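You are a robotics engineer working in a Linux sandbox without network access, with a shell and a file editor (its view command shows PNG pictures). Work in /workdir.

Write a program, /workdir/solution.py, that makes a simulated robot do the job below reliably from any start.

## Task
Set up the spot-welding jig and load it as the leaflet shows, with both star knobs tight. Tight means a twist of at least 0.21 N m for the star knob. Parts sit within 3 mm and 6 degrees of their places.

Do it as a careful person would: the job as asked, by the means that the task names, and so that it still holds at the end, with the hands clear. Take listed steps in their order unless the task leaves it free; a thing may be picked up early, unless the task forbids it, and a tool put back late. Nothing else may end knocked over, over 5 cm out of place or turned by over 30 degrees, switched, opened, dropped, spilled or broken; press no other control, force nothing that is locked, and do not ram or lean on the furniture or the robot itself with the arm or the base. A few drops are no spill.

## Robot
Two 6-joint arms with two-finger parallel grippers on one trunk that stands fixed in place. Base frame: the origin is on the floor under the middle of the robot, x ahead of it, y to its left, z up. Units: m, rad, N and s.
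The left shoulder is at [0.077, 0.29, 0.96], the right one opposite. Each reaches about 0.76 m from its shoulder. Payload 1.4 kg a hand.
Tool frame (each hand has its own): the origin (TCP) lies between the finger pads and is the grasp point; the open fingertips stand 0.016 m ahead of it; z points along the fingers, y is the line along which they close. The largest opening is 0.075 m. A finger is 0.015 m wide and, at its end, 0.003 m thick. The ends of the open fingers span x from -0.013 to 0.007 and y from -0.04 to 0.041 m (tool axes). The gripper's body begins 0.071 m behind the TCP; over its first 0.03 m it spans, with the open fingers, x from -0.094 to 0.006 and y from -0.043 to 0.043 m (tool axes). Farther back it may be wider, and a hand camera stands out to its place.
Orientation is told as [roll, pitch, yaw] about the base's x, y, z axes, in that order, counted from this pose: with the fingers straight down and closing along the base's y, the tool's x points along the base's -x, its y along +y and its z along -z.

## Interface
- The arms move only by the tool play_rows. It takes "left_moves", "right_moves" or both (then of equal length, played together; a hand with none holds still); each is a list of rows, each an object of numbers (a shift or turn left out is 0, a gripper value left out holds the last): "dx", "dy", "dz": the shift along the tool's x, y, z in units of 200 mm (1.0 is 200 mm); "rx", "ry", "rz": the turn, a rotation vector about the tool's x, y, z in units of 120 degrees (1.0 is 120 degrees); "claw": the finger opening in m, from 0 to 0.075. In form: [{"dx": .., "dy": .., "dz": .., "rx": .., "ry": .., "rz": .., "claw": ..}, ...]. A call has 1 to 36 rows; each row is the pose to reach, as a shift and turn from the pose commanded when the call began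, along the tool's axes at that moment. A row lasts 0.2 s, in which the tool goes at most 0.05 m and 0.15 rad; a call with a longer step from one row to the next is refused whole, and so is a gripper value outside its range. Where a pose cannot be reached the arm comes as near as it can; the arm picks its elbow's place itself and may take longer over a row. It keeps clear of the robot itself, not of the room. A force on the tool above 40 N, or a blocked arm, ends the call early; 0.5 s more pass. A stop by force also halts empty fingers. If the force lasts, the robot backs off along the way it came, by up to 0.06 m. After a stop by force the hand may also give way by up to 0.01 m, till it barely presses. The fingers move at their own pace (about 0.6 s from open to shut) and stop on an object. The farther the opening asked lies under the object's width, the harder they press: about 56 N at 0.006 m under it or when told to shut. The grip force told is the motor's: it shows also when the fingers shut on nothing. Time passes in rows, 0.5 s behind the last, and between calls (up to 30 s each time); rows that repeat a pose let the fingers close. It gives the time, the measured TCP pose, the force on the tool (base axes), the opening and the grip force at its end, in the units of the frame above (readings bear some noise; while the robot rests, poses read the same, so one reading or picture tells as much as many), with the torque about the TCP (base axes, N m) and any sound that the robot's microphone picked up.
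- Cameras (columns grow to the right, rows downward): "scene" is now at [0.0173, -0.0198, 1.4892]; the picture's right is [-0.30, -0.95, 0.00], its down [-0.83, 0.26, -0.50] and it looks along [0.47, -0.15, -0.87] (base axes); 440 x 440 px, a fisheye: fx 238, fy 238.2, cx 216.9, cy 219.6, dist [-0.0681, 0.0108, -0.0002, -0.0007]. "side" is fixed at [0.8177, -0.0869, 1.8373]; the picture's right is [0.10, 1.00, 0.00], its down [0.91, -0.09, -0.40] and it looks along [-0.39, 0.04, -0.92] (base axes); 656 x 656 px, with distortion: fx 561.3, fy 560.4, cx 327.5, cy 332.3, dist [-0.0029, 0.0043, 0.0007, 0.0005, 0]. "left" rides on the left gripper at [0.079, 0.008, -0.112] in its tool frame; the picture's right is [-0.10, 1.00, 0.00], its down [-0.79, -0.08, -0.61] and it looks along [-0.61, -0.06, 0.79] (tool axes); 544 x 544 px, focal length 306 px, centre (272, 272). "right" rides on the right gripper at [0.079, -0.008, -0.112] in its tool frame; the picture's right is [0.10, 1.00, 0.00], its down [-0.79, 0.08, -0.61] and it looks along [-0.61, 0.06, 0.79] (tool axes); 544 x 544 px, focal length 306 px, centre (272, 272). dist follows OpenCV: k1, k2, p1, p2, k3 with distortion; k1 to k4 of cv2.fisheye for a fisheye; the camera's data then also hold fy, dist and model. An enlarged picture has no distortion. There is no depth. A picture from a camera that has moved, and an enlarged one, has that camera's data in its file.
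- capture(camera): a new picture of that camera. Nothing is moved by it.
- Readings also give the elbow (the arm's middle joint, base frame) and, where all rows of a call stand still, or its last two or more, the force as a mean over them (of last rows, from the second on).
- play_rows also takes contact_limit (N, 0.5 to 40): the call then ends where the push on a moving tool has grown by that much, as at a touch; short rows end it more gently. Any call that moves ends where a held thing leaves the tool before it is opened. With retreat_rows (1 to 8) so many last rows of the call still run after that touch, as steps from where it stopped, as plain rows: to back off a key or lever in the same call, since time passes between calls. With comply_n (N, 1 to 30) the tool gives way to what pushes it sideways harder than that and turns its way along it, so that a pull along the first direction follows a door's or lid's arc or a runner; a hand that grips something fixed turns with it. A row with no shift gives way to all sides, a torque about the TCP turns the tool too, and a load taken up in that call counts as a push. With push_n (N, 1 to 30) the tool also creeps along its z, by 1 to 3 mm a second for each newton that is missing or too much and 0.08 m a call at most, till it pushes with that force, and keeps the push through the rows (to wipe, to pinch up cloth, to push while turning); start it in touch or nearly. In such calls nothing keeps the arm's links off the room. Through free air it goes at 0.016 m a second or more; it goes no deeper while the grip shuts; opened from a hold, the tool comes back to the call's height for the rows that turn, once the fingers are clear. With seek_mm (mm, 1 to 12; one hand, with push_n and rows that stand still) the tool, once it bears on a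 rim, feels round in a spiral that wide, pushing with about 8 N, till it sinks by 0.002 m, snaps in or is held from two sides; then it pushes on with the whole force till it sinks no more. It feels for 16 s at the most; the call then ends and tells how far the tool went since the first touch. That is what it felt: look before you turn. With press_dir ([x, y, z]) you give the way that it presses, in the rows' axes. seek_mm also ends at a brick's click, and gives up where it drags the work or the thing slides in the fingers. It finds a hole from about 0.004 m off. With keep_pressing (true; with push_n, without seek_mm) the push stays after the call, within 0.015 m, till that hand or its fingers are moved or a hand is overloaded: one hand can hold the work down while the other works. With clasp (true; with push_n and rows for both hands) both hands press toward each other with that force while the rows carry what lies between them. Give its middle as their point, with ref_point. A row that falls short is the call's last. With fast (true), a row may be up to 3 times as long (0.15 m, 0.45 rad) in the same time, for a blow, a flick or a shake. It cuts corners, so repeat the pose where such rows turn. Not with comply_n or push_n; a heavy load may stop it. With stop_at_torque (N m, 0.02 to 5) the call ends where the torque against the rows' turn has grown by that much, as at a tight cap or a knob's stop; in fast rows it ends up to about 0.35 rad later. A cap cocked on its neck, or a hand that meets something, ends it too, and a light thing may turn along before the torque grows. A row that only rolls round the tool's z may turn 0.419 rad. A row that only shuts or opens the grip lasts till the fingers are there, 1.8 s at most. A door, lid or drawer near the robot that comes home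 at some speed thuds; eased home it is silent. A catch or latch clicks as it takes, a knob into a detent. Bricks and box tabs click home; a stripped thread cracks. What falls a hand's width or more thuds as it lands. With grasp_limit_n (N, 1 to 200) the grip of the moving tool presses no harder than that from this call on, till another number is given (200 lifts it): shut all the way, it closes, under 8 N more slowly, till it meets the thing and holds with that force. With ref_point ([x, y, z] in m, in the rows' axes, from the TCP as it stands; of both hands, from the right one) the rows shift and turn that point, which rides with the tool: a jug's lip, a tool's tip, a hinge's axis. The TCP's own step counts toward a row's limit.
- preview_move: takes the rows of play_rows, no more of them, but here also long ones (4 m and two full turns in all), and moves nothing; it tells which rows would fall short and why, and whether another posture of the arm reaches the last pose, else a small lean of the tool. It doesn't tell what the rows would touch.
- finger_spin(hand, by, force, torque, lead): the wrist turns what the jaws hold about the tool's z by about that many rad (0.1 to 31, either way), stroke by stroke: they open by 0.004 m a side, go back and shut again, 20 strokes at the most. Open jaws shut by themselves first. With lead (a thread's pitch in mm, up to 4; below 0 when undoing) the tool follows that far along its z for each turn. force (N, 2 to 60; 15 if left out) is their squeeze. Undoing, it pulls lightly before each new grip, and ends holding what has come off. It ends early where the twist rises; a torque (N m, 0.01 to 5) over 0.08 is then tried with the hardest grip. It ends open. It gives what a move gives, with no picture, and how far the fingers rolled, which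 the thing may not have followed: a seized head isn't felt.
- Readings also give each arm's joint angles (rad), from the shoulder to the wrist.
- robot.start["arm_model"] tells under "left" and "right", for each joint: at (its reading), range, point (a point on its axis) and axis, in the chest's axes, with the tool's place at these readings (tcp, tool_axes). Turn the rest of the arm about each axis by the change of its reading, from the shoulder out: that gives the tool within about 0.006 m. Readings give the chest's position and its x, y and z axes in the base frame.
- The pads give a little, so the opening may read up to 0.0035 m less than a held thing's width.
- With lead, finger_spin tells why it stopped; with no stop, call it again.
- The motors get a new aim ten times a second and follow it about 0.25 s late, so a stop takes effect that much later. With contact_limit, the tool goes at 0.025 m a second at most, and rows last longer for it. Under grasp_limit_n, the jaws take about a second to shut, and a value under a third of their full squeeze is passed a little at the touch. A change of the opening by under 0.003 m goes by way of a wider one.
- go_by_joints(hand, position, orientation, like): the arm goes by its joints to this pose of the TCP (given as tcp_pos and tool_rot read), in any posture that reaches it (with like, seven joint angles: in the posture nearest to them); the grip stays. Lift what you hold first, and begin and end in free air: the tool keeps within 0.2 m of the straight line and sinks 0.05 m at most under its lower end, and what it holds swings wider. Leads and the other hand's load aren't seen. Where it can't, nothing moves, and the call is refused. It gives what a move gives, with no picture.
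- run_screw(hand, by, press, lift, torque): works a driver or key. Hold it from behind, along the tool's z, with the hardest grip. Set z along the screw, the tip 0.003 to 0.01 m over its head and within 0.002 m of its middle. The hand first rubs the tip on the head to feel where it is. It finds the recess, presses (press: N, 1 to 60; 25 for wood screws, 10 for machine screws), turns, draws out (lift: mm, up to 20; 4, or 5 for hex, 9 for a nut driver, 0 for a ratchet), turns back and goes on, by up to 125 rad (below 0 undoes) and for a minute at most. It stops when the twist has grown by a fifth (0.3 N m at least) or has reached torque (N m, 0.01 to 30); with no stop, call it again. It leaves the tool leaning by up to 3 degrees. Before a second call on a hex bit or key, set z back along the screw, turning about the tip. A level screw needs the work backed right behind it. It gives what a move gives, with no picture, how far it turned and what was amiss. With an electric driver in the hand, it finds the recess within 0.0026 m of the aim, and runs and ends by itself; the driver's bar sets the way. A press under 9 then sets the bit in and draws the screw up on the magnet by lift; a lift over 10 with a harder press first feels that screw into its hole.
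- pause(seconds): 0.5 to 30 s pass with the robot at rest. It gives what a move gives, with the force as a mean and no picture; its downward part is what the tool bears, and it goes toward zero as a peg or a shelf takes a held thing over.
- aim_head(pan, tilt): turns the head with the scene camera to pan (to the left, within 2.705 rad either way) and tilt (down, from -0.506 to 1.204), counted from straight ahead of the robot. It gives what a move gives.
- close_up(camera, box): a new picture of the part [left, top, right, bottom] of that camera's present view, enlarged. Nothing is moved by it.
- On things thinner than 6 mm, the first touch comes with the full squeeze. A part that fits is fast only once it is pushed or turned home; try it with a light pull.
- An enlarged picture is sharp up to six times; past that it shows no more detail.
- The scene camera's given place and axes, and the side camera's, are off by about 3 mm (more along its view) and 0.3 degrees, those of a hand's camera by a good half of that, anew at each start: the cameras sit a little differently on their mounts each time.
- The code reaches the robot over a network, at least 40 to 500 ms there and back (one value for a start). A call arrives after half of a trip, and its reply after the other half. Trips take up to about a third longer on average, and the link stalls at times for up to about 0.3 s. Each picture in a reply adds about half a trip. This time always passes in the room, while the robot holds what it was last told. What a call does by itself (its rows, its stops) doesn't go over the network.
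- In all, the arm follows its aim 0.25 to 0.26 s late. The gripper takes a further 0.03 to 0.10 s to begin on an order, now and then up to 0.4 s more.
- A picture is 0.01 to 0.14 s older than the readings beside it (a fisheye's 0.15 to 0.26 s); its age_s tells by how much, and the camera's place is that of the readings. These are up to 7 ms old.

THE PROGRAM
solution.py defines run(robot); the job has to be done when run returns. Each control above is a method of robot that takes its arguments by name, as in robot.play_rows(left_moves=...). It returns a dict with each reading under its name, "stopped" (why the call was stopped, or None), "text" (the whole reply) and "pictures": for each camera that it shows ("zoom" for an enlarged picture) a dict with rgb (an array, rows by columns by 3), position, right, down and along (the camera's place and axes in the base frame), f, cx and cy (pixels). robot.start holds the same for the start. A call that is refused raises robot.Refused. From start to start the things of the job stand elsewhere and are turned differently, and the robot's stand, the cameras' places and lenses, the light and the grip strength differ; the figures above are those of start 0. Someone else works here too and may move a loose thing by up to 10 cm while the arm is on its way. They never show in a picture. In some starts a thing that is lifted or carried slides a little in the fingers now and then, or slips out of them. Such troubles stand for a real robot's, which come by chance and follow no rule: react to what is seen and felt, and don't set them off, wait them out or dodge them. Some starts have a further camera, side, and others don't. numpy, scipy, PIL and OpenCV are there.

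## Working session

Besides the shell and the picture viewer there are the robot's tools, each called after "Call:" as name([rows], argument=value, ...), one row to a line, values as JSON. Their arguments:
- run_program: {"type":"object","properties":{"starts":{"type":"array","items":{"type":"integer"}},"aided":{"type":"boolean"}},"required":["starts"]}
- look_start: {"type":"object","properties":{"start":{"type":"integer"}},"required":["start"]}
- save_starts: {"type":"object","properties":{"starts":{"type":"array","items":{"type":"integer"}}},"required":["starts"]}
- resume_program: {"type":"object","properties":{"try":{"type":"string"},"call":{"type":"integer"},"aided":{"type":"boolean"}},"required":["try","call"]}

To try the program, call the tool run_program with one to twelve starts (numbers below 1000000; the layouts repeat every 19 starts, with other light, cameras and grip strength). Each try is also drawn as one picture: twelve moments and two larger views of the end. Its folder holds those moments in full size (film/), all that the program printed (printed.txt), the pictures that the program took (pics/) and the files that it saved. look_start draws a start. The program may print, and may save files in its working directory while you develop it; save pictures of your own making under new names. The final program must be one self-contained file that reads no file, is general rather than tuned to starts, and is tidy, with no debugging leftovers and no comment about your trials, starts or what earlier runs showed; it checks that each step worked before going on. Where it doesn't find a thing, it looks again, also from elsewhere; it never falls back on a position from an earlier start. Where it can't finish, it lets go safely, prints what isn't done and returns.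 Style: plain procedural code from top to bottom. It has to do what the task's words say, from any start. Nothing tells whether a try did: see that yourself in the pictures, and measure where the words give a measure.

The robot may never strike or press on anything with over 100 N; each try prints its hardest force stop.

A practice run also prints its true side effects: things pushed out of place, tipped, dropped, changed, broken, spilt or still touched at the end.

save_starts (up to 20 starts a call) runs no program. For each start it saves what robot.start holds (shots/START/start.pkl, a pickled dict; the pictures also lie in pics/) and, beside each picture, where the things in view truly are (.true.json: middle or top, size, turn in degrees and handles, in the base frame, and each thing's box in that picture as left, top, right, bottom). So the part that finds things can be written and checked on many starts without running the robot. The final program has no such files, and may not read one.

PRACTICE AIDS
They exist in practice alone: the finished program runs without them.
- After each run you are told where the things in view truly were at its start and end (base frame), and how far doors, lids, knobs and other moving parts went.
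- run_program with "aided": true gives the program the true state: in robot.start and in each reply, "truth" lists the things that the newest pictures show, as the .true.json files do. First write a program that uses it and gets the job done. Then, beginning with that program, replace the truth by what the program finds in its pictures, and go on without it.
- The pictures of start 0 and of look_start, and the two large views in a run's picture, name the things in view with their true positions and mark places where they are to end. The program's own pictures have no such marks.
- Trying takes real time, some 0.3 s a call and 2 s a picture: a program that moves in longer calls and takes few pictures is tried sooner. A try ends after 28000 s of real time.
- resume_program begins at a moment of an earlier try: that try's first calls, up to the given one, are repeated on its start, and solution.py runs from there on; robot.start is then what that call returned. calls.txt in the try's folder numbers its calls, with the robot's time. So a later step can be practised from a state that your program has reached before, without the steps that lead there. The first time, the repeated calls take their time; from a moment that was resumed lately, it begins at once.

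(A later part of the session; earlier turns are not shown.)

```bash
cd /workdir; cat src/p4_arm.py
```

```text
# ---------------------------------------------------------------- the arms
# Joints, alike for both arms: swing, shoulder, elbow, wrist pitch, wrist yaw, roll.

DOWN = frame(R=np.diag([-1.0, 1.0, -1.0]))
STRETCH = 5
FRICTION = np.array([2.5, 11, 2.5, 2.5, 5, 4]) * 1e-3
BACK_OFF = np.array([13, 32, 18, 18, 19, 18]) * 1e-3


def make_arm(name, start):
    """Link lengths and joint ranges, taken from the robot's own description."""
    model = start["arm_model"][name]
    side = 1 if name == "left" else -1
    points = np.array(model["point"])[[0, 1, 3, 4, 5, 6]] + start["chest position"]
    at, limits = np.array(model["at"])[[0, 1, 3, 4, 5, 6]], np.array(model["range"])[[0, 1, 3, 4, 5, 6]]
    axis = np.array(model["axis"][5])
    wrist = points[4] - axis * ((points[4] - points[5]) @ axis)
    upper, fore = points[2] - points[1], points[3] - points[2]
    rise = [np.arctan2(v[2], v @ np.cross(model["axis"][1], Z)) for v in (upper, fore)]
    tcp = np.array(model["tool_axes"]) @ (np.array(model["tcp"]) + start["chest position"] - wrist)
    limits = np.sort((limits - [[0], [0], [0], [0], [np.pi / 2], [0]]) * [[-side], [1], [1], [1], [side], [side]])
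    arm = Record(name=name, side=side, base=np.r_[points[0, :2], points[1, 2]], tcp=tcp, limits=limits,
                 links=(norm(points[1, :2] - points[0, :2]), norm(upper), norm(fore), norm(wrist - points[3])),
                 bend=at[2] - rise[0] + rise[1], errors=np.zeros(len(ERROR_SIGMA)), sightings=[],
                 parked=False, astray=False, lead=np.zeros(6), sag=np.zeros(6))
    arm.aim = reading(arm)
    arm.mount = inv(arm.aim) @ camera_pose(start["pictures"][name])
    return arm


def forward(arm, q):
    q = np.asarray(q, float)
    rises = (0 * q[..., 0], np.pi / 2 - q[..., 1], np.pi / 2 + arm.bend - q[..., 1:3].sum(-1),
             np.pi / 2 - q[..., 1:4].sum(-1))
    out = sum(length * np.cos(a) for length, a in zip(arm.links, rises))
    up = sum(length * np.sin(a) for length, a in zip(arm.links, rises))
    return (frame(arm.base) @ turn(Z, q[..., 0]) @ frame(np.stack([out, 0 * out, up], -1))
            @ turn(Y, q[..., 1:4].sum(-1) - np.pi) @ turn(X, q[..., 4]) @ turn(Z, q[..., 5]) @ DOWN @ frame(arm.tcp))


def solve(arm, T):
    """Joint angles for tool poses, and their slack: how far they stay from the joints' limits, or STRETCH
    times how far from full stretch. Below 0, the pose is out of reach."""
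    wrist = T[..., :3, 3] - T[..., :3, :3] @ arm.tcp - arm.base
    swing = np.arctan2(wrist[..., 1], wrist[..., 0])
    c, s = np.cos(swing), np.sin(swing)
    zx, zy, zz = (T[..., i, 2] for i in range(3))
    pitch = np.arctan2(-(c * zx + s * zy), -zz)
    yaw = np.arcsin(np.clip(c * zy - s * zx, -1, 1))
    roll = np.arctan2(s * T[..., 0, 0] - c * T[..., 1, 0], c * T[..., 1, 1] - s * T[..., 0, 1])
    stub, upper, fore, last = arm.links
    out = norm(wrist[..., :2]) - stub + last * np.sin(pitch)
    up = wrist[..., 2] + last * np.cos(pitch)
    span = np.hypot(out, up)
    fold = np.arccos(np.clip((span ** 2 - upper ** 2 - fore ** 2) / (2 * upper * fore), -1, 1))
    shoulder = np.pi / 2 - np.arctan2(up, out) - np.arctan2(fore * np.sin(fold), upper + fore * np.cos(fold))
    q = np.stack([swing, shoulder, fold + arm.bend, pitch + np.pi - shoulder - fold - arm.bend, yaw, roll], -1)
    slack = np.minimum(q - arm.limits[:, 0], arm.limits[:, 1] - q).min(-1)
    return q, np.minimum(slack, (upper + fore - span) * STRETCH)


def tool_pose(position, yaw, pitch):
    """Fingers closing level; pitch leans them away from the camera's side."""
    return frame(position) @ turn(Z, yaw) @ turn(Y, -np.asarray(pitch)) @ DOWN


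def reading(arm):
    R = Rotation.from_euler("xyz", job.reply[arm.name + "_tool_rot"]).as_matrix()
    return frame(job.reply[arm.name + "_tcp_pos"], R) @ DOWN


def finger_gap(arm):
    return job.reply[arm.name + "_finger_gap"]


# What the readings miss: joint offsets, sag under gravity, the arm's seat, the camera's mount.
ERROR_SIGMA = np.r_[10, 10, 8, 50, 30, 50, 6, 4, 10, 6, 15, 5, 7, 5, 12, 0.1, [1.2] * 3, [3] * 3] * 1e-3


def joint_errors(q, errors):
    upper, fore, hand = np.sin(q[..., 1]), np.sin(q[..., 1:3].sum(-1) - 0.24), np.sin(q[..., 1:4].sum(-1))
    sag = np.stack([0 * upper, (upper + 0.7 * fore - 1.3) * errors[6], (fore - 0.9) * errors[7],
                    hand * errors[8], np.sin(q[..., 4]) * errors[9], 0 * upper], -1)
    return errors[:6] + sag


def seat(arm, errors):
    return frame(arm.base) @ nudge(errors[10:16]) @ frame(-arm.base)


def true_pose(arm, q, errors):
    return seat(arm, errors) @ forward(arm, q + joint_errors(q, errors))


def where(arm):
    """The tool's true pose, as well as the calibration tells it."""
    return true_pose(arm, joints_now(arm), arm.errors)


def joints_for(arm, T):
    """The joint readings at which the tool truly has this pose, and the least slack, read or true."""
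    q, slack = solve(arm, inv(seat(arm, arm.errors)) @ T)
    q = q - joint_errors(q, arm.errors)
    read = np.minimum(q - arm.limits[:, 0], arm.limits[:, 1] - q).min(-1)
    return q, np.min([slack, read, solve(arm, T)[1]], 0)


def inward(arm, poses):
    return unit((arm.base - poses[..., :3, 3]) * (1, 1, 0))


def over(arm, T, heights):
    """Poses at these heights over T, drawn toward the shoulder where the arm would be too stretched."""
    poses = frame(np.multiply.outer(heights, Z)) @ T
    least = np.minimum(joints_for(arm, T)[1], 0.04) + np.minimum(heights, 0.04) / 2
    for _ in range(3):
        lack = np.clip(least - joints_for(arm, poses)[1], 0, 0.15) / STRETCH
        poses = frame(inward(arm, poses) * lack[..., None]) @ poses
    return poses


def mount(arm, errors):
    return frame(errors[16:19]) @ arm.mount @ frame(R=rot(errors[19:22]))


def call(name, **arguments):
    reply = getattr(job.robot, name)(**arguments)
    if "time" in reply and "left_tcp_pos" in reply:
        job.reply = reply
    return reply


def play(arm, joints, claw=None, **options):
    """Runs the arm through these joint angles, a row or more for each; False if it was stopped."""
    arm.parked = False
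    joints = np.clip(joints, arm.limits[:, 0] + 0.004, arm.limits[:, 1] - 0.004)
    poses = forward(arm, [q for a, b in zip([aimed(arm), *joints], joints) for q in joint_path(arm, a, b, 0.045, 0.14)])
    for first in range(0, len(poses), 36):
        chunk = poses[first:first + 36]
        steps = offset(inv(arm.aim) @ chunk, np.eye(4)) / np.r_[[0.2] * 3, [120 * DEG] * 3]
        rows = [dict(zip(("dx", "dy", "dz", "rx", "ry", "rz"), step.tolist())) for step in steps]
        for row in rows if claw is not None else ():
            row["claw"] = float(claw)
        reply = call("play_rows", **{arm.name + "_moves": rows}, **options)
        arm.aim = chunk[-1]
        if "left the tool" in str(reply["stopped"]):
            job.held = None
        if reply["stopped"] or "out of reach" in reply["text"] or "push_n" in options:
            arm.aim, arm.astray = reading(arm), True
            return False
    return True


def regain(arm):
    """After a stop, the pose last commanded is known only roughly: this commands a known one."""
    if arm.astray:
        names = [arm.name + reading for reading in ("_tcp_pos", "_tool_rot", "_joint angles")]
        aim, (position, orientation, like) = reading(arm), (list(job.reply[name]) for name in names)
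        try:
            call("go_by_joints", hand=arm.name, position=position, orientation=orientation, like=like)
            arm.aim, arm.astray = aim, False
        except job.robot.Refused:
            arm.aim = reading(arm)


def aimed(arm):
    return solve(arm, arm.aim)[0]


def joints_now(arm):
    return solve(arm, reading(arm))[0]


def joint_path(arm, start, end, step=0.04, angle=0.125):
    """Joint angles along a straight joint move, each pose near enough to the one before."""
    fine = np.linspace(start, end, 41)
    poses = forward(arm, fine)
    d = offset(poses[1:], poses[:-1])
    way = np.r_[0, np.cumsum(np.maximum(norm(d[:, :3]) / step, norm(d[:, 3:]) / angle) + 1e-6)]
    stops = np.linspace(0, way[-1], int(np.ceil(way[-1])) + 1)[1:]
    return list(np.stack([np.interp(stops, way, column) for column in fine.T], -1))


def upright_path(arm, T, start, end, step):
    """Joint angles that carry the tool from one height over the pose T to another."""
    heights = np.linspace(start, end, int(abs(end - start) / step) + 2)[1:]
    return list(joints_for(arm, over(arm, T, heights))[0] + arm.lead + arm.sag)


def run_in(arm, T, start):
    """Joint angles that bring each joint to T from the side that it leaves when the tool sinks.

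    So friction holds each joint back by a known amount, which the aim makes up for.
    """
    q, above = joints_for(arm, over(arm, T, np.array([0, 3 * MM])))[0]
    arm.lead = FRICTION * np.sign(q - above)
    path = [q + arm.lead + arm.sag + (above - q - BACK_OFF * np.sign(q - above)) * share
            for share in (1, 0.55, 0.25, 0.08, 0)]
    return joint_path(arm, start, path[0], 0.015, 0.08) + path


def learn_sag(arm, T, share):
    """Learns from the miss of the pose T how the load pulls the arm off."""
    arm.sag = (arm.sag + share * (joints_for(arm, T)[0] - joints_now(arm))).clip(-0.04, 0.04)


def settle(arm, T, tolerance, tries=3):
    """Brings the tool to rest at T; False if something holds it back."""
    for _ in range(tries):
        path = run_in(arm, T, aimed(arm))
        if not play(arm, path + path[-1:]) or norm(offset(T, where(arm))[:2]) > 14 * MM:
            return False
        learn_sag(arm, T, 0.5)
        miss = offset(T, where(arm))
        if max(norm(miss[:2]), abs(miss[2]) / 2) < tolerance:
            break
    return True


def rise(arm, height):
    """Lifts the tool straight up from where it is; False if it was stopped."""
    T = where(arm)
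    arm.lead = FRICTION * np.sign(joints_for(arm, lifted(T, 3 * MM))[0] - joints_for(arm, T)[0])
    path = upright_path(arm, T, 0, 0.018, 0.005) + upright_path(arm, T, 0.018, height, 0.012)
    if not play(arm, path + path[-1:] * 2):
        return False
    if job.held:
        learn_sag(arm, over(arm, T, height), 0.7)
    return True


def set_fingers(arm, gap, rows=4):
    return play(arm, [aimed(arm)] * rows, claw=gap)


def hand_view(arm):
    """A picture from the hand's camera, placed by the calibration."""
    picture = call("capture", camera=arm.name)["pictures"][arm.name]
    q = solve(arm, camera_pose(picture) @ inv(arm.mount))[0]
    tool = true_pose(arm, q, arm.errors)
    view = make_view(picture, tool @ mount(arm, arm.errors), placed(gripper_solids(finger_gap(arm)), tool))
    view.q, view.tool = q, tool
    return view


def note_sighting(arm, view, fit):
    """Keeps where the camera truly was, going by a fit of the jig about the tool's point."""
    spread = np.linalg.inv(fit.info + np.eye(6)) / 2 + np.diag(doubt(0.5, 0.5, 0.09, 0.09) ** 2)
    if joints_for(arm, view.tool)[1] > 0.07:
        arm.sightings.append((view.q, job.plate @ inv(fit.T) @ view.T, np.linalg.inv(np.linalg.cholesky(spread))))


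def calibrate(arm):
    """Fits the arm's errors to its sightings of the jig."""
    q, cameras, weights = (np.array(column) for column in zip(*arm.sightings))

    def misfit(errors):
        d = offset(true_pose(arm, q, errors) @ mount(arm, errors) @ inv(arm.mount), cameras @ inv(arm.mount))
        return (weights @ d[..., None])[..., 0]

    for _ in range(3):
        r = misfit(arm.errors)
        trust = np.minimum(1, 5 / (norm(r)[:, None] + 1e-9)) ** 0.5
        J = np.array([(trust * (misfit(arm.errors + d) - r)).ravel() for d in np.diag(ERROR_SIGMA * 1e-3)]).T * 1e3
        gradient = J.T @ (trust * r).ravel() + arm.errors / ERROR_SIGMA
        arm.errors = arm.errors - ERROR_SIGMA * np.linalg.solve(J.T @ J + np.eye(len(gradient)), gradient)
```

```bash
cd /workdir; cat src/p6_plan.py
```

```text
# ---------------------------------------------------------------- planning grasps and hops

HOVER = 45 * MM
FINGER_ROOM = 6.5 * MM
SWEEP = 45 * DEG
KNOB_SEAT = 41.2 * MM
KNOB_TRAVEL = 7.8 * MM
PITCHES = (-30, -20, -10, 0, 10, 20, 27, 34, 40, 44, 47, 50, 53, 56, 60)


def finger_skin(gap):
    points = []
    for z in (16.5, 12, 7, 1, -6, -14, -23, -33, -45, -58):
        far = min(-3 - 0.72 * (16.5 - z), -7.5)
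        ys = gap / MM / 2 + np.array([0, 3.5 + max(0, 6 - z) / 3])
        points.append(patch(np.linspace(far, 7.5, int((7.5 - far) / 8) + 2), np.r_[ys, -ys], z))
    return np.vstack(points) * MM


def body_skin(arm, gap):
    half = max(45, gap / MM / 2 + 28)
    rail = patch(np.linspace(-94, 8, 6), np.linspace(-half, half, 6), (-69, -95))
    motor = drum(-44, 0, [(38, -125), (38, -160), (45, -200), (45, -240)], 10)
    camera = apply(arm.mount, patch((-23, -8, 8, 23), (-11, 11), (-37, -20, -3)) * MM)
    return np.vstack([rail * MM, patch(-90, (-30, 0, 30), -52) * MM, motor * MM, camera])


def map_heights(parts, strange=True):
    """The heights over the table of the jig, these parts, strange things and the robot, widened by several margins."""
    heights = job.strange * np.float32(strange)
    for sh, T in things(parts):
        for hull, faces in zip(sh.hulls, placed(sh.solids, T)):
            area = tuple(slice(max(i.min() - 1, 0), min(i.max() + 2, n)) for i, n in zip(cell(apply(T, hull)), MAP_SIZE))
            xy = np.mgrid[area].transpose(1, 2, 0) * CELL + MAP_CORNER
            up = np.where(np.abs(faces[:, 2]) < 1e-3, 1e-3, faces[:, 2])
            z = (MM - faces[:, 3] - xy @ faces[:, :2].T) / up
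            top, bottom = z[..., up > 0].min(-1), z[..., up < 0].max(-1)
            heights[area] = np.maximum(heights[area], (top > bottom) * (top - MM - job.table))
    heights[:72, 350:650] = heights[:80, 410:590] = 2 * TALL
    for arm in job.arms:
        cv2.circle(heights, [int(i) for i in cell(arm.base)[::-1]], 45, 2 * TALL, -1)
    job.heights = {margin: cv2.dilate(heights, disc(margin / 2)) for margin in (2, 6, 10, 20)}


def clearance(poses, points, margin):
    """For each pose, the least height of these points over what lies within the margin."""
    world = apply(poses.astype(np.float32), points.astype(np.float32))
    return (world[..., 2] - job.heights[margin][cell(world)]).min(-1) - job.table


def tip_depth(pitch):
    return (16.5 * np.cos(pitch) + 7.5 * abs(np.sin(pitch))) * MM


def make_grasp(G, width, cost, odd=False):
    """G is the tool's pose on the part. An odd grasp serves only to get the part to a better place."""
    return Record(G=G, width=width * MM, cost=cost, odd=odd, slants=[])


def usual_grasps(kind):
    """Ways to hold a part that rests as it should, each with ways to come at it aslant.

    A part that is taken aslant tips over to the pads as they close.
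    """
    if kind in POSTS:
        spots = [(28, a) for a in PITCHES + (-120, -110, -90, -70, -60, -34, 70, 90, 110, 120)] + [(35, a) for a in PITCHES[-6:]]
        return [make_grasp(tool_pose(Z * z * MM, 0, a * DEG) @ frame(-Z * 9 * MM), 25, (-70 < a < -5) + (z > 30) / 2)
                for z, a in spots]
    faces = {"knob": [(0, 31, 4, 18, 20), (0, 31, 11, 18, 0)], "strap": [(0, 26, 2.5, 12, 14)], "panel": [(0, 26, 4, 19.3, 0)],
             "channel": [(0, 35, 3, 21.6, 20), (16.9, 1.2, 7, 21.6, 42), (-16.9, 1.2, 7, 21.6, 42)]}[kind]
    along = {"knob": (0, -5), "strap": (-12, 12, -30, 30), "panel": (0, -25, 25), "channel": (0, -25, 25, -48, 48)}[kind]
    grasps = []
    for x, (y, width, floor, top, most) in [(x, face) for x in along for face in faces]:
        for pitch, flip in [(a * DEG, flip) for a in PITCHES for flip in (0, np.pi)[:1 + (kind == "strap")]]:
            height = floor * MM + tip_depth(pitch)
            back = (height - (floor + top) / 2 * MM - 2 * MM) * np.tan(pitch) * np.cos(flip)
            G = tool_pose((x * MM - back, y * MM, height), flip, pitch)
            cost = ((width < 5) + (x / 40) ** 2 + abs(x) / 5 * (kind == "knob")) / 2
            grasps.append(make_grasp(G, width, cost + (floor > 10), odd=floor > 10))
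            for a, side in [(a, side) for a in np.linspace(0, most, 4)[1:] * DEG for side in (-1, 1) if most]:
                low = 2 + 10 * np.sin(a)
                span = width * np.cos(a) + (top - low) * np.sin(a)
                tips = (0, y + side * (span * np.cos(a) - width) / 2, low + span * np.sin(a) / 2)
                tip = frame(np.array(tips) * MM) @ turn(X, side * a) @ frame(np.array((0, -y, -floor)) * MM)
                grasps[-1].slants.append((tip @ G, span * MM, 0.5 + a / (20 * DEG)))
    return grasps


def odd_grasps(kind):
    """Ways to hold a part from all round, closing along its y or its z."""
    length = 56 if kind == "gold" else 42
    sections = {"knob": [(0, 12.6, 0, 31), (0, 9, 90, 18)],
                "strap": [(x, 6, *side) for x in (0, -26, 26) for side in ((0, 26), (90, 12))],
                "channel": [(x, 11, *side) for x in (0, -40, 40) for side in ((0, 35), (90, 21.6))],
                "panel": [(x, 11, 0, 26) for x in (0, -40, 40)]}.get(
        kind, [(0, 28, 0, 25), (0, 20, 0, 25), (0, 36, 0, 25), (0, 6, 0, 16), (0, length / 2, 90, length)])
    return [make_grasp(frame(np.array((x, 0, z)) * MM) @ turn(X, side * DEG) @ turn(Y, a * DEG) @ turn(Z, flip)
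                       @ frame(-Z * depth * MM), width, 2 + abs(x) / 40 + depth / 10 + (width < 17), odd=True)
            for x, z, side, width in sections for a in range(0, 360, 20) for flip in (0, np.pi) for depth in (7, 13)]


def pose_costs(arm, poses, gap, spare=0.0, rise=0.005):
    """How awkward each of these tool poses is; infinite where it is out of reach or touches something."""
    cost = np.full(len(poses), np.inf)
    ok = np.flatnonzero(poses[:, 2, 2] < -0.45)
    if len(ok) == 0:
        return cost
    slack = np.minimum(*(joints_for(arm, lifted(poses[ok], h))[1] for h in (0, rise)))
    ok, slack = ok[slack > 0.02 + spare], slack[slack > 0.02 + spare]
    if len(ok) == 0:
        return cost
    fingers, body = finger_skin(gap), body_skin(arm, gap)
    for points, margin, least in ((body, 10, 4 * MM), (fingers, 2, 0.5 * MM)):
        free = clearance(poses[ok], points, margin) > least + spare / 10 * (margin > 2)
        ok, slack = ok[free], slack[free]
    cost[ok] = ((np.arccos(-poses[ok, 2, 2].clip(-1, 1)) / (35 * DEG)) ** 2 + 0.12 / slack.clip(0.02)
                + 1.5 * (clearance(poses[ok], fingers, 6) < 0.5 * MM) + (clearance(poses[ok], body, 20) < 12 * MM))
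    for name, T in job.failures:
        miss = np.abs(poses[ok] - T)
        cost[ok] += 3 * (name == arm.name) * (miss[:, :3, 3].max(1) < 0.025) * (miss[:, :3, :3].max((1, 2)) < 0.3)
    return cost


# A part is held for a purpose: to "pick" it up, "stage" it on the table, "tip" it over, "seat" it or "screw" it.

def likenesses(part, purpose):
    """The turns about its own axis that make no odds to a part."""
    turns = 24 if part.kind in POSTS or (part.kind, purpose) == ("knob", "seat") else part.shape.turns
    return turn(Z, np.arange(turns) * 2 * np.pi / turns)


def holding_costs(arm, kind, poses, G, gap, purpose, spare):
    """The costs for a tool that holds a part at these poses. On the jig, it has to come straight down,
    and to be free to turn a knob both ways."""
    cost = pose_costs(arm, poses @ G, gap, spare, 0.03 if purpose == "seat" else 0.005)
    for a in (-SWEEP, SWEEP) if kind == "knob" and purpose in ("seat", "screw") else ():
        ok = np.isfinite(cost)
        low = lifted(poses[ok], -KNOB_TRAVEL * (purpose == "seat"))
        cost[ok] = np.maximum(cost[ok], pose_costs(arm, low @ turn(Z, a) @ G, gap, spare))
    return cost


def holds(part, places, ways, purpose):
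    """For each place of the part and each way to hold it (an arm and a grasp): the least cost, and how to have it."""
    poses = places[:, None] @ likenesses(part, purpose)
    costs, choices = [], []
    for arm, grasp in ways:
        options = [(grasp.G, grasp.width, 0)] + grasp.slants * (purpose == "pick")
        lean = np.abs(poses[..., 2, :3] @ grasp.G[:3, 1])
        most = {"pick": 0.7 if grasp.odd else 0.13, "stage": 0.13, "tip": 0.3 if part.kind in POSTS else 0.9}
        able = lean < most.get(purpose, 0 if grasp.odd else 0.13)
        cost = np.full((len(options),) + able.shape, np.inf)
        for i, (G, span, extra) in enumerate(options):
            cost[i][able] = holding_costs(arm, part.kind, poses[able], G, span + 2 * FINGER_ROOM, purpose, 0.06 * (purpose == "stage"))
            cost[i] += extra + grasp.cost + 3 * lean ** 2
        cost = cost.transpose(1, 0, 2).reshape(len(places), -1)
        costs.append(cost.min(1))
        choices.append((arm, grasp, options, cost.argmin(1)))
    return Record(poses=poses, costs=np.array(costs).T, choices=choices, purpose=purpose)


def chosen(table, place, way):
    arm, grasp, options, best = table.choices[way]
    option, likeness = divmod(best[place], table.poses.shape[1])
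    G, span, _ = options[option]
    return Record(arm=arm, grasp=grasp, T=table.poses[place, likeness], G=G, gap=span + 2 * FINGER_ROOM, purpose=table.purpose)


def free_places(part, rests, most, margin=0.018):
    """Poses in which the part could be set down on free table, spread over the arms' reach."""
    sh = part.shape
    room = cv2.distanceTransform(job.top & (job.heights[2] == 0), cv2.DIST_L2, 3) * CELL
    grid = patch(np.arange(0.25, 0.6, 0.015), np.arange(-0.6, 0.61, 0.015), job.table)
    grid = grid[(room[cell(grid)] > np.ptp(sh.corners[:, :2], axis=0).min() / 2 + margin)
                & (np.min([norm(grid[:, :2] - arm.base[:2]) for arm in job.arms], 0) < 0.52)]
    merit = np.minimum(room[cell(grid)], 0.05 + margin) - 0.1 * norm(grid - job.plate[:3, 3])
    places = []
    for _ in range(min(most, len(grid))):
        spot = grid[merit.argmax()]
        merit[norm(grid - spot) < 0.05] -= 1
        for rest in rests:
            turns = sh.turns if rest[2, 2] > 0.99 else 1
            for yaw in np.arange(0, 359 / turns, 30) * DEG if turns else [0]:
                T = resting(sh, rest, *spot[:2], yaw, job.table)
                if room[cell(apply(T, np.vstack([sh.skin, sh.corners])))].min() > margin:
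                    places.append(T)
    return np.array(places).reshape(-1, 4, 4)


def calibrated():
    return [arm for arm in job.arms if len(arm.sightings) >= 3]


def ways_to_hold(grasps):
    return [(arm, grasp) for arm in calibrated() for grasp in grasps]


def plan_hop(part, goals, effort):
    """The first hop of the cheapest way for the part to one of the goals, or None.

    With more effort it may go by way of the table (1), and be taken by an odd grasp or be tipped over (2).
    """
    map_heights(job.parts)
    ways = ways_to_hold(USUAL_GRASPS[part.kind])
    if effort == 2:
        odd = ways_to_hold(ODD_GRASPS[part.kind])
        costs = holds(part, part.T[None], odd, "pick").costs[0]
        ways += [odd[i] for i in np.argsort(costs)[:80] if costs[i] < np.inf]
    start = holds(part, part.T[None], ways, "pick")
    if np.isinf(start.costs).all():
        return None
    map_heights(others_than(part))
    tables = [(holds(part, goals, ways, "seat"), np.zeros(len(goals)))]
    places = free_places(part, RESTS[part.kind][:1 if part.T[2, 2] > 0.9 else None], 24) if effort else []
    if len(places):
        stage = holds(part, places, ways, "stage")
        onward, ahead = tables[0][0].costs.min(0), np.full(len(places), np.inf)
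        for _ in range(3):
            ahead = np.minimum(ahead, (stage.costs + onward).min(1) + 3 + 2 * norm(places[:, :3, 3] - job.plate[:3, 3]))
            onward = np.minimum(onward, (stage.costs + ahead[:, None]).min(0))
        tables.append((stage, ahead))
    totals = [start.costs[0] + table.costs + ahead[:, None] for table, ahead in tables]
    if effort == 2 and min(total.min() for total in totals) == np.inf:
        places = lifted(free_places(part, turn(X, np.array([15, 30, 50, 70, 90, 110, 125]) * DEG), 4, 0.035), 5 * MM)
        places = np.vstack([places] + [places @ turn(Z, np.pi)] * (part.kind == "strap"))
        if len(places):
            tables.append((holds(part, places, ways, "tip"), 10 + 12 * np.arccos(places[:, 2, 2])))
            totals.append(start.costs[0] + tables[-1][0].costs + tables[-1][1][:, None])
    best = int(np.argmin([total.min() for total in totals]))
    place, way = np.unravel_index(totals[best].argmin(), totals[best].shape)
    if np.isinf(totals[best].min()):
        return None
    return Record(part=part, pick=chosen(start, 0, way), put=chosen(tables[best][0], place, way), cost=totals[best].min())


USUAL_GRASPS = {kind: usual_grasps(kind) for kind in COUNTS if kind != "holder"}
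ODD_GRASPS = {kind: odd_grasps(kind) for kind in USUAL_GRASPS}
```

```bash
cd /workdir; sed -n 1,300p src/p7_act.py
```

```text
# ---------------------------------------------------------------- moving the arms over the table

def travel(arm, T, load=(), claw=None):
    """Goes to T, passing close over whatever is in the way, and round what is tall."""
    regain(arm)
    gap = max(finger_gap(arm), claw or 0)
    points = np.vstack([body_skin(arm, gap), finger_skin(gap)[::3], np.reshape(load, (-1, 3))])
    start, end = joints_now(arm), joints_for(arm, T)[0]
    straight = true_pose(arm, np.array([start] + joint_path(arm, start, end, 0.025, 0.1)), arm.errors)
    index = np.arange(len(straight))
    apart = np.maximum(np.abs(index[:, None] - index) - 1, 0)
    bulge = np.clip(np.minimum(index, index[::-1]) / 3, 0, 1)[:, None] * inward(arm, straight)
    ways = []
    for pull in (0, 0.03, 0.06, 0.1, -0.04):
        poses = frame(pull * bulge) @ straight
        need = (0.028 - clearance(poses, points, 20)).clip(0, 0.12)
        lift = (need - 0.012 * apart).max(1)
        q = joints_for(arm, over(arm, poses, lift))[0].clip(arm.limits[:, 0] + 0.02, arm.limits[:, 1] - 0.02)
        tight = (0.012 - clearance(true_pose(arm, q, arm.errors), points, 10)).clip(0, 0.03)
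        ways.append((lift.mean() + abs(pull) / 4 + 20 * tight.sum(), q + arm.sag))
    q = min(ways, key=lambda way: way[0])[1]
    path = joint_path(arm, aimed(arm), q[0], 0.02) + list(q) + q[-1:].tolist() + joint_path(arm, q[-1], end + arm.sag, 0.02)
    return play(arm, path + path[-1:] * 2, claw)


def park(arm):
    """Swings the arm aside, out of the head's view and the other arm's way."""
    a = 85 * DEG * arm.side
    T = tool_pose(arm.base * (1, 1, 0) + (0.22 * np.cos(a), 0.22 * np.sin(a), 0.99), a, 0.0)
    for _ in range(3):
        if arm.parked:
            return
        arm.parked = travel(arm, T) if job.heights else play(arm, [solve(arm, T)[0]])
        if arm.sightings:
            calibrate(arm)


def viewpoints(arm, points, lowest):
    """Poses in free air from which the hand's camera looks down on these points, and the share that each shows."""
    spread = RANDOM.uniform((-0.3, -0.4, lowest, -2.3, -0.5), (0.15, 0.4, 0.2, 2.3, 0.8), (8000, 5))
    poses = tool_pose(np.r_[points[:, :2].mean(0), job.plate[2, 3]] + spread[:, :3], spread[:, 3], spread[:, 4])
    seen = apply(inv(poses @ arm.mount), points)
    u, v = seen[..., 0] / np.abs(seen[..., 2]), seen[..., 1] / np.abs(seen[..., 2])
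    shown = ((np.abs(u) < 0.8) & (v > -0.8) & (v < -0.1) & (seen[..., 2] > 0) & (seen[..., 2] < 0.36)).mean(1)
    good = (solve(arm, poses)[1] > 0.17) & (shown > 0.4) & (poses[:, 0, 3] > 0.25)
    good[good] = clearance(poses[good], np.vstack([body_skin(arm, 0.075), finger_skin(0.075)]) * 1.25, 20) > 0.035
    return poses[good], shown[good]


def sight_jig(arm, view, load=()):
    """The jig's pose as the hand's camera sees it, or None."""
    posts = [part for part in job.parts if part.seated and part.kind in POSTS]
    others = [part for part in job.parts if part not in posts and part is not job.held]
    hidden = solids_of(things(others)[1:] + list(load))
    items = [(sh, inv(job.plate) @ T) for sh, T in things(posts)]
    wrist, rough = frame(apply(view.tool, -arm.tcp)), len(arm.sightings) < 2
    for wide in (1, 1, 1.5) if rough else (0.15, 0.4):
        sigma, shrinks = doubt(12, 10, 2.5, 2.5) * wide, (10, 7, 5, 3, 2) if wide > 0.3 else (3, 2)
        start = search(PLATE, job.plate, [view], wrist, sigma, shrinks, hidden + solids_of(things(posts)[1:]),
                       4000 if rough else 600)[0]
        fit = refine(items, job.plate, [view], frame(view.tool[:3, 3]), sigma, start, hidden)
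        if fit.share > 0.7 and fit.count > 60:
            note_sighting(arm, view, fit)
            return fit.T
    return None


def learn_arm(arm):
    """Calibrates an arm by looking at the plate from several postures."""
    poses, novelty = viewpoints(arm, apply(job.plate, PLATE.edges[::20, :3]), 0.13)
    q = solve(arm, poses)[0] * (2, 2, 1, 1, 1.5, 0.7)
    for _ in range(min(9, len(poses))):
        if len(arm.sightings) >= 5:
            break
        i = novelty.argmax()
        novelty = np.minimum(norm(q - q[i]), novelty if arm.sightings else np.inf)
        if travel(arm, poses[i], claw=0.075) and sight_jig(arm, hand_view(arm)) is not None:
            calibrate(arm)
    park(arm)


# ---------------------------------------------------------------- taking and setting down a part

def best_fit(part, view, pivot, guesses, hidden=()):
    """Fits the part near each of the guesses (a pose and its doubt); a later one has to explain clearly more."""
    best, most = None, 0
    for T, sigma in guesses:
        start = search(part.shape, T, [view], pivot, sigma, (8, 5, 3, 2)[int(sigma[:3].max() < 5 * MM):], hidden, 800)[0]
        for begin in (T, start):
            fit = refine([(part.shape, np.eye(4))], T, [view], pivot, sigma, begin, hidden)
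            if fit.share > 0.62 and fit.count > 25 and fit.share ** 2 * fit.count > 1.08 * most:
                best, most = fit.T, fit.share ** 2 * fit.count
    return best


def look_at(arm, part, T):
    """The pose of a resting part, fitted near T in a new picture of the hand's camera; None if it isn't there."""
    tilt, yaw = 0.4 if np.abs(T[2, :3]).max() > 0.999 else 3, 2.5 * turnable(part)
    guesses = [(T, doubt(3, 1.5, tilt, yaw)), (T, doubt(9, 4.5, tilt, yaw))] + [(T, doubt(2, 3, tilt, 15))] * (part.kind == "knob")
    return best_fit(part, hand_view(arm), frame(centre_of(part.shape, T)), guesses, solids_of(things(others_than(part))))


def in_hand(part, view, *helds):
    """The part's pose in the tool's frame, fitted near the poses held, allowing for a slide; None if it is gone."""
    firm, slid, swung = np.array([(1.5, 1, 1.2, 0.8, 1, 0.8), (5, 1.5, 6, 2, 7, 2), (6, 2, 8, 4, 20, 4)]) * np.repeat((MM, DEG), 3)
    for sigmas in ((firm, slid), (swung, swung)):
        T = best_fit(part, view, view.tool, [(view.tool @ held, sigma) for sigma in sigmas for held in helds])
        if T is not None:
            return inv(view.tool) @ T
    return None


def holding(pick):
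    return job.held is not None and abs(finger_gap(pick.arm) - pick.grasp.width) < 6 * MM


def let_go(arm, gap):
    """Stops pressing, opens the fingers and rises clear of the part."""
    arm.sag, job.held = np.zeros(6), None
    play(arm, joint_path(arm, aimed(arm), joints_now(arm), 0.01))
    set_fingers(arm, gap)
    rise(arm, HOVER)


def lower(arm, part, held):
    """Lowers the part, wherever it is, till it rests."""
    T = where(arm)
    drop = np.clip(clearance(T[None], apply(held, part.shape.edges[:, :3]), 2)[0], 0, 0.12)
    path = upright_path(arm, T, 0, -drop - MM, 5 * MM)
    play(arm, path + path[-1:])


def approach(pick, part):
    """Brings the open hand over the part, guided by its camera; gives the part's pose, or None."""
    arm, T = pick.arm, pick.T
    if not travel(arm, over(arm, T @ pick.G, HOVER), claw=pick.gap):
        return None
    for _ in range(4):
        seen = look_at(arm, part, T)
        if seen is not None:
            shift, T = norm(offset(seen @ pick.G, T @ pick.G)[:3]), seen
            if norm(offset(T, pick.T)[:3]) > 25 * MM or joints_for(arm, T @ pick.G)[1] < 0:
                break
            if shift < 4 * MM:
                return T
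        if not settle(arm, over(arm, T @ pick.G, HOVER - 8 * MM), 0.01):
            break
    part.sure = False
    return None


def grip(pick, part):
    """Closes the fingers on the part; gives the pose in which it was seen, or None."""
    arm, T = pick.arm, approach(pick, part)
    if T is None:
        return None
    tool = T @ pick.G
    path = run_in(arm, over(arm, tool, 30 * MM), aimed(arm)) + upright_path(arm, tool, 30 * MM, 1 * MM, 4 * MM)
    if not play(arm, path + path[-1:]) or offset(where(arm), tool)[2] > 6 * MM:
        return None
    if norm(offset(where(arm), tool)[:3]) > 2.5 * MM:
        settle(arm, tool, 2 * MM, 2)
    set_fingers(arm, 0, 5)
    job.held = part
    return T if holding(pick) else None


def take(pick, part):
    """Grips the part and lifts it; gives its pose in the tool's frame, or None."""
    arm, T = pick.arm, grip(pick, part)
    if T is None:
        return None
    seen = inv(where(arm)) @ T
    helds = [frame(offset(seen, inv(pick.G))[:3] * (1, 0, 1)) @ inv(pick.grasp.G)] + [seen] * (pick.G is not pick.grasp.G)
    held = in_hand(part, hand_view(arm), *helds) if rise(arm, HOVER) and holding(pick) else None
    if held is None and holding(pick):
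        lower(arm, part, helds[0])
    return held


def best_put(hop, held, places, purpose):
    """Of these places and their likenesses, the one that the part as it is held can best be put to."""
    poses = (places[:, None] @ likenesses(hop.part, purpose)).reshape(-1, 4, 4)
    cost = holding_costs(hop.pick.arm, hop.part.kind, lifted(poses, 2 * MM), inv(held), hop.put.gap, purpose, -0.015)
    return poses[cost.argmin()] if np.isfinite(cost).any() else None


def press_home(arm, tool, depth):
    """Lowers the part over its pins or into its hole, feeling around if it doesn't go down."""
    if not settle(arm, lifted(tool, depth + 4 * MM), 0.9 * MM if depth else 3 * MM):
        return False
    path = upright_path(arm, tool, depth + 4 * MM, max(depth - 5 * MM, 0), 1.5 * MM)
    path += upright_path(arm, tool, max(depth - 5 * MM, 0), -3 * MM, 3 * MM)
    play(arm, path + path[-1:])
    if depth and job.held and offset(where(arm), tool)[2] > min(2.5 * MM, depth / 2):
        play(arm, [aimed(arm)] * 2, push_n=8, seek_mm=6, press_dir=(-arm.aim[2, :3]).tolist())
    return offset(where(arm), tool)[2] < (3 if depth else 6) * MM


def put(hop, held, goal, depth):
    """Carries the part to the goal and sets it there, still in the grip; on the jig it sinks by depth over its guide.

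    Gives the pose held, and the goal as the hand saw it, or None if it was missed.
    """
    arm, part, target = hop.pick.arm, hop.part, goal
    presses, near = 0, False
    for _ in range(7):
        tool = target @ inv(held)
        if holding(hop.pick) and not near:
            near = travel(arm, over(arm, tool, depth + 22 * MM), apply(held, part.shape.edges[::3, :3]))
        if not holding(hop.pick) or presses == 3:
            break
        if near and settle(arm, over(arm, tool, depth + 14 * MM), 2.5 * MM, 2):
            view = hand_view(arm)
            seen = in_hand(part, view, held)
            held = held if seen is None else seen
            jig = sight_jig(arm, view, [(part.shape, view.tool @ held)]) if depth else None
            target = target if jig is None else jig @ inv(job.plate) @ goal
            change = offset(target @ inv(held), tool)
            if (depth and seen is None) or norm(change[:3]) > 4 * MM or norm(change[3:]) > 2.5 * DEG:
                continue
            if press_home(arm, target @ inv(held), depth):
                return held, target
            presses += 1
        near = False
        if holding(hop.pick):
            rise(arm, 30 * MM)
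    return held, None


# ---------------------------------------------------------------- the knobs

THREAD = 1.25 * MM / (2 * np.pi)
TWIST = 0.45


def arc(arm, axis, G, start, end, sink=0.0):
    """Joint angles that turn the tool about the upright axis, and lower it by sink on the way."""
    share = np.linspace(0, 1, int(abs(end - start) / 0.12) + 2)[1:]
    poses = frame(-sink * share[:, None] * Z) @ axis @ turn(Z, start + (end - start) * share) @ G
    return list(joints_for(arm, poses)[0] + arm.sag)


def screw_down(arm, axis, G):
    """Turns the gripped knob down its stud, stroke by stroke, till the twist stops a fresh grip at once.

    Gives the knob's pose and whether that stop came.
    """
    gap, lobe = 48 * MM, 60 * DEG
    angles = np.arange(-180, 181, 5) * DEG
    down = np.clip(axis[2, 3] - job.plate[2, 3] - KNOB_SEAT, 0, KNOB_TRAVEL)
    free = np.isfinite(sum(pose_costs(arm, lifted(axis, -h) @ turn(Z, angles) @ G, gap, 0.01) for h in (0, down)))
    high = max(angles[36 + np.r_[free[36:], False].argmin() - 1], SWEEP)
    low = min(angles[36 - np.r_[free[36::-1], False].argmin() + 1], -SWEEP)
    stroke = np.clip((high - low + 0.01) // lobe, 1, 3) * lobe
    end = min((high + low - stroke) / 2, -SWEEP)
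    at, stops, dip, lowest = 0, 0, 0, axis[2, 3] - down - 3.5 * MM
    while axis[2, 3] > lowest and stops < 5 and abs(finger_gap(arm) - SHAPES["knob"].width) < 5 * MM:
        regain(arm)
        path = arc(arm, lifted(axis, -2 * MM - dip), G, at, end, THREAD * (at - end))
        stopped = not play(arm, path, stop_at_torque=TWIST)
        turned = np.pi / 2 + wrapped(heading(axis) + at - heading(where(arm) @ inv(G)) - np.pi / 2) if stopped else at - end
        axis, at = lifted(axis, -THREAD * turned), at - turned
        if stops and turned < 25 * DEG and "torque" in str(job.reply["stopped"]):
            return axis @ turn(Z, at), True
        stops += stopped
        set_fingers(arm, gap, 3)
        regain(arm)
        start = at + max((end + stroke + 0.01 - at) // lobe, 0) * lobe
        path = arc(arm, lifted(axis, -dip), G, at, start)
        play(arm, path + path[-1:])
        dip = np.clip(dip + 0.4 * (offset(where(arm), axis @ turn(Z, start) @ G)[2] - 2 * MM), -2 * MM, 5 * MM)
        set_fingers(arm, 0, 1)
        at = start
    return axis @ turn(Z, at), False


# ---------------------------------------------------------------- finding a part that fell or was moved

def lying(*angles):
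    return list(turn(X, np.array(angles) * DEG))


FALLEN = {"panel": lying(0), "channel": lying(0, 90, 180), "strap": lying(0, 90), "knob": lying(0, 44, 90, 180),
          "gold": lying(0, 90), "copper": lying(0, 90, 180), "black": lying(0, 90, 180)}


def suspects(kind):
    """Pixels of the overview at which a lost part of this kind may lie, the likeliest first."""
    view, odd = job.view, ~job.colours["wood"]
    if kind in job.whole:
        odd &= changes(view, job.whole[kind]) & (silhouettes(view, things([p for p in job.parts if not p.seated])[1:], 2) == 0)
    else:
        odd &= silhouettes(view, things(job.parts), 4) == 0
    odd = cv2.morphologyEx(cv2.morphologyEx(odd.astype(np.uint8), cv2.MORPH_OPEN, disc(1)), cv2.MORPH_CLOSE, disc(5))
    count, labels = cv2.connectedComponents(odd)
    weights, found = job.colours[kind] + 0.1, []
    area = np.prod(np.ptp(SHAPES[kind].corners[:, :2], axis=0)) * (view.f / norm(view.T[:3, 3] - job.plate[:3, 3])) ** 2
```

```bash
cd /workdir; sed -n 300,570p src/p7_act.py
```

```text
    area = np.prod(np.ptp(SHAPES[kind].corners[:, :2], axis=0)) * (view.f / norm(view.T[:3, 3] - job.plate[:3, 3])) ** 2
    for blob in (labels == label for label in range(1, count)):
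        pixel = np.average(np.argwhere(blob)[:, ::-1], 0, weights[blob])
        if 25 < blob.sum() < 8 * area and cv2.dilate(job.top, disc(8))[cell(on_level(view, pixel[None], job.table + 0.02)[0])]:
            found.append((min(weights[blob].sum(), area) * min(2 * area / blob.sum(), 1), pixel))
    return [pixel for _, pixel in sorted(found, key=lambda pair: -pair[0])]


def dropped(sh, attitude, pixel):
    """The pose in which a thing of this attitude shows at the overview's pixel and rests on what lies there."""
    levels = job.table + np.arange(0.002, 0.11, 0.002)
    poses = frame(np.vstack([on_level(job.view, pixel[None], z) for z in levels])) @ attitude @ frame(-Z * sh.middle)
    return poses[(clearance(poses, np.vstack([sh.skin, sh.edges[:, :3]]), 2) > -2 * MM).argmax()]


def view_from_above(spot, size):
    """A picture of this spot from the hand that sees it best, or None."""
    points, options = spot + patch((-0.5, 0, 0.5), (-0.5, 0, 0.5), 0) * size, []
    for arm in calibrated():
        poses, shown = viewpoints(arm, points, 0.05)
        away = spot - (poses @ arm.mount)[:, :3, 3]
        options += zip(shown - 2 * norm(away) - norm(away[:, :2]), [arm] * len(poses), poses)
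    if not options:
        return None
    _, arm, T = sorted(options, key=lambda option: -option[0])[RANDOM.integers(min(len(options), 20))]
    travel(arm, T, claw=0.075)
    view = hand_view(arm)
    view.zoom = 2
    park(arm)
    return view


def identify(kind, pixel, guesses):
    """Fits a part, any way up, near a pixel of the overview and in a picture from the hand; None if none is there."""
    sh, size = SHAPES[kind], np.ptp(SHAPES[kind].corners, axis=0).max()
    map_heights(job.parts, strange=False)
    spot = centre_of(sh, dropped(sh, np.eye(4), pixel))
    starts = [(T, doubt(1.5, 1.5, 1.5, 3)) for T in guesses if norm(centre_of(sh, T) - spot) < size / 2 + 0.025]
    for rest in FALLEN[kind]:
        turns = sh.turns if abs(rest[2, 2]) > 0.999 else 1
        for yaw in np.arange(0, 359 / turns, 20) * DEG if turns else [0]:
            starts.append((dropped(sh, turn(Z, yaw) @ rest, pixel), doubt(size / MM / 12 + 2, 5, 8, 9)))
    cv2.circle(job.strange, [int(i) for i in cell(spot)[::-1]], int(size / 2 / CELL), spot[2] - job.table + 0.03, -1)
    map_heights(job.parts)
    close = view_from_above(spot, size + 0.04)
    if close is None:
        return None
    views, hidden, colour = [job.view, close], solids_of(things(job.parts)), job.colours[kind]
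    for shrinks, kept in (((4, 3, 2) if size > 0.07 else (2, 2, 1), 8), ((2, 1, 1), 4)):
        found = [(*search(sh, T, views, frame(centre_of(sh, T)), sigma, shrinks, hidden, 500, colour), sigma) for T, sigma in starts]
        starts = [(T, sigma / 2) for T, _, sigma in sorted(found, key=lambda entry: -entry[1])[:kept]]
    fits = [refine([(sh, np.eye(4))], T, views, frame(centre_of(sh, T)), doubt(2, 2, 3, 3), hidden=hidden) for T, _ in starts]
    best = max(fits, key=lambda fit: fit.share ** 2 * np.mean([match(outline(sh, fit.T, v, hidden), fit.T[None], v, v.zoom) for v in views]))
    if best.share < 0.7 or best.count < 60:
        return None
    return lifted(best.T, max(job.table - apply(best.T, sh.corners)[:, 2].min(), 0) * (best.T[2, 3] < job.table + 0.02))


def look_for(step):
    """Takes a close look at a part that is in doubt, or at the likeliest place of one that is lost."""
    part = next((part for part in job.parts if part.kind == step.kind and not part.sure), None)
    if part:
        job.parts.remove(part)
        pixels, guesses = project(job.view, centre_of(part.shape, part.T)[None]), [part.T]
    else:
        pixels, guesses = suspects(step.kind), []
    T = identify(step.kind, pixels[step.searches % len(pixels)], guesses + list(open_slots(step))) if len(pixels) else None
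    step.searches += T is None
    if T is not None:
        part = part or new_part(step.kind, T, 0)
        part.T = T
    fit = part and reexamine(part, doubt(0.5, 0, 0, 0))
    if T is not None or (part and fit.share > 0.7):
        check_seat(part, part.T, open_slots(step))
        part.sure, part.rating = True, fit.rating
        job.parts.append(part)


# ---------------------------------------------------------------- the job

def slot(x, y, z, yaw=0):
    return frame(np.array((x, y, z)) * MM) @ turn(Z, yaw * DEG)


# The leaflet's steps: kind of part, its places on the plate, and how deep it goes over its guide.
STEPS = [("gold", [slot(x, y, -14) for x in (-50, 50) for y in (-50, 50)], 14 * MM),
         ("copper", [slot(0, y, -14) for y in (-50, 50)], 14 * MM),
         ("black", [slot(0, y, -14) for y in (-100, 100)], 14 * MM),
         ("panel", [slot(0, 0, 28)], 14 * MM),
         ("channel", [slot(0, y, 29.2) for y in (-50, 50)], 13 * MM),
         ("strap", [slot(0, 133 * s, 29.2, 90 * s) for s in (-1, 1)], 22.5 * MM),
         ("knob", [slot(0, 136 * s, (KNOB_SEAT + KNOB_TRAVEL) / MM) for s in (-1, 1)], 2.6 * MM)]


def open_slots(step):
    seated = [part.T for part in job.parts if part.kind == step.kind and part.seated]
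    return np.array([T for T in step.slots if all(norm(offset(T, other)[:2]) > 0.01 for other in seated)])


def slack_knobs():
    return [part for part in job.parts if part.kind == "knob" and part.seated and not part.tight]


def finished(step):
    return len(open_slots(step)) == 0 and not (step.kind == "knob" and slack_knobs())


def check_seat(part, seen, slots):
    """Notes whether the part, as it was seen, sits at one of these places. A knob may be anywhere on its stud."""
    part.seated, room = False, KNOB_TRAVEL * (part.kind == "knob")
    for place in slots if seen is not None else ():
        poses = place @ likenesses(part, "seat")
        misses = offset(seen, poses)
        i = norm(misses[:, 3:]).argmin()
        sunk = np.clip(-misses[i, 2], 0, room)
        if norm(misses[i, :2]) < 4 * MM and abs(misses[i, 2] + sunk) < 4 * MM and norm(misses[i, 3:]) < 9 * DEG:
            part.seated, part.T = True, lifted(poses[i], -sunk)
    part.sure, part.tight = part.seated, part.tight and part.seated


def finish_knob(pick, knob, axis, G, place):
    """Screws the gripped knob down and lets go. It is tight if the twist rose, and it was felt or is seen to be down."""
    felt, stopped = screw_down(pick.arm, axis, G)
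    let_go(pick.arm, 48 * MM)
    seat = job.plate[2, 3] + KNOB_SEAT
    knob.T = frame(np.r_[place[:2, 3], max(felt[2, 3], seat)]) @ turn(Z, heading(felt))
    seen = look_at(pick.arm, knob, knob.T)
    knob.tight = stopped and min(T[2, 3] for T in (felt, seen) if T is not None) < seat + 2.5 * MM
    check_seat(knob, knob.T if knob.tight else seen, [place])


def tighten(knob, slots):
    """Grips a knob that sits on its stud, and screws it down."""
    table = holds(knob, knob.T[None], ways_to_hold(USUAL_GRASPS["knob"]), "screw")
    if np.isinf(table.costs).all():
        return
    pick, job.handled = chosen(table, 0, table.costs[0].argmin()), knob
    job.failures.append((pick.arm.name, pick.T @ pick.G))
    T = grip(pick, knob)
    map_heights(others_than(knob))
    if T is None:
        let_go(pick.arm, pick.gap)
    else:
        finish_knob(pick, knob, T, inv(T) @ where(pick.arm), slots[norm(offset(slots, T)[:, :2]).argmin()])


def set_aside(hop, held):
    """Sets a part that won't go to its place down on the table."""
    goal = best_put(hop, held, free_places(hop.part, RESTS[hop.part.kind], 24), "stage")
    hop.part.T, hop.part.sure = hop.pick.T if goal is None else goal, False
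    held, reached = put(hop, held, hop.part.T, 0)
    if reached is None and holding(hop.pick):
        lower(hop.pick.arm, hop.part, held)


def carry_out(hop, depth):
    """Makes one hop, and looks whether a part that was to be seated is so."""
    arm, part, seating = hop.pick.arm, hop.part, hop.put.purpose == "seat"
    job.handled, part.T = part, hop.pick.T
    map_heights(job.parts)
    held, reached = take(hop.pick, part), None
    if held is None:
        job.failures.append((arm.name, hop.pick.T @ hop.pick.G))
        let_go(arm, hop.pick.gap)
        return
    map_heights(others_than(part))
    goal = best_put(hop, held, hop.put.T[None], hop.put.purpose)
    if goal is not None:
        held, reached = put(hop, held, goal, depth * seating)
    if reached is None:
        if holding(hop.pick):
            job.failures.append((arm.name, hop.put.T @ hop.put.G))
            set_aside(hop, held)
        let_go(arm, hop.put.gap)
    elif seating and part.kind == "knob":
        finish_knob(hop.pick, part, reached, inv(held), goal)
    else:
        let_go(arm, hop.put.gap)
        part.T, part.sure = goal, hop.put.purpose != "tip"
        if seating:
            check_seat(part, look_at(arm, part, goal), [goal])


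def best_hop(parts, goals):
    for effort, enough in ((0, 6), (1, np.inf), (2, np.inf)):
        hops = [hop for hop in (plan_hop(part, goals, effort) for part in parts) if hop and hop.cost < enough]
        if hops:
            return min(hops, key=lambda hop: hop.cost)
    return None


def advance(step):
    """Does the next thing that this step needs; False if there is nothing that can be done."""
    parts = [part for part in job.parts if part.kind == step.kind]
    if (len(parts) < len(step.slots) and step.searches < 4) or not all(part.sure for part in parts):
        look_for(step)
    elif step.kind == "knob" and slack_knobs():
        tighten(slack_knobs()[0], step.slots)
    else:
        loose, goals = [part for part in parts if not part.seated], open_slots(step)
        askew = [part for part in loose if apply(part.T, part.shape.corners)[:, 2].min() > job.table + 8 * MM]
        hop = best_hop(askew, goals) or best_hop(loose, goals)
        if hop is None:
            return False
        carry_out(hop, step.depth)
    map_heights(job.parts)
    return True


def work(steps):
    """Goes on with the first step that is unfinished, till none is left or it has had its share of tries."""
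    while not all(finished(step) for step in steps):
        step = next(step for step in steps if not finished(step))
        if step.tries > 6 * len(step.slots) + 12:
            return
        step.tries += 1
        if not advance(step):
            step.tries += 5
            map_heights(job.parts)
            for arm in job.arms:
                learn_arm(arm)
        survey()


def give_up():
    """Sets down whatever a hand holds, and lets go."""
    for arm in [arm for arm in job.arms if not arm.parked]:
        regain(arm)
        if job.held:
            T = where(arm)
            play(arm, upright_path(arm, T, 0, job.table + 0.02 - T[2, 3], 5 * MM), contact_limit=12)
        let_go(arm, min(finger_gap(arm) + 2 * FINGER_ROOM, 0.075))


def begin():
    """Finds the jig and the parts and calibrates the arms; False if the jig isn't found."""
    for tilt in (1.035, 0.9, 1.17):
        call("aim_head", pan=0.0, tilt=tilt)
        job.view = overview()
        if find_plate(job.view):
            survey()
            for arm in job.arms:
                learn_arm(arm)
            survey()
            return True
    return False


def run(robot):
    job.robot, job.reply, job.levelling = robot, robot.start, np.eye(4)
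    job.lens = {key: robot.start["pictures"]["scene"][key] for key in ("f", "cx", "cy", "dist")}
    job.parts, job.failures, job.heights, job.whole, job.held, job.handled = [], [], {}, {}, None, None
    job.arms = [make_arm(name, robot.start) for name in ("left", "right")]
    if not begin():
        print("Nothing is done: the jig's plate was not found.")
        return
    steps = [Record(kind=kind, slots=job.plate @ np.array(slots), depth=depth, tries=0, searches=0) for kind, slots, depth in STEPS]
    try:
        work(steps)
    except robot.Refused as refusal:
        print("The robot refused a move:", refusal)
        give_up()
    left = [step.kind for step in steps if not finished(step)]
    print("Not done: " + ", ".join(left) if left else "The jig is set up and loaded, and both knobs are tight.")
```

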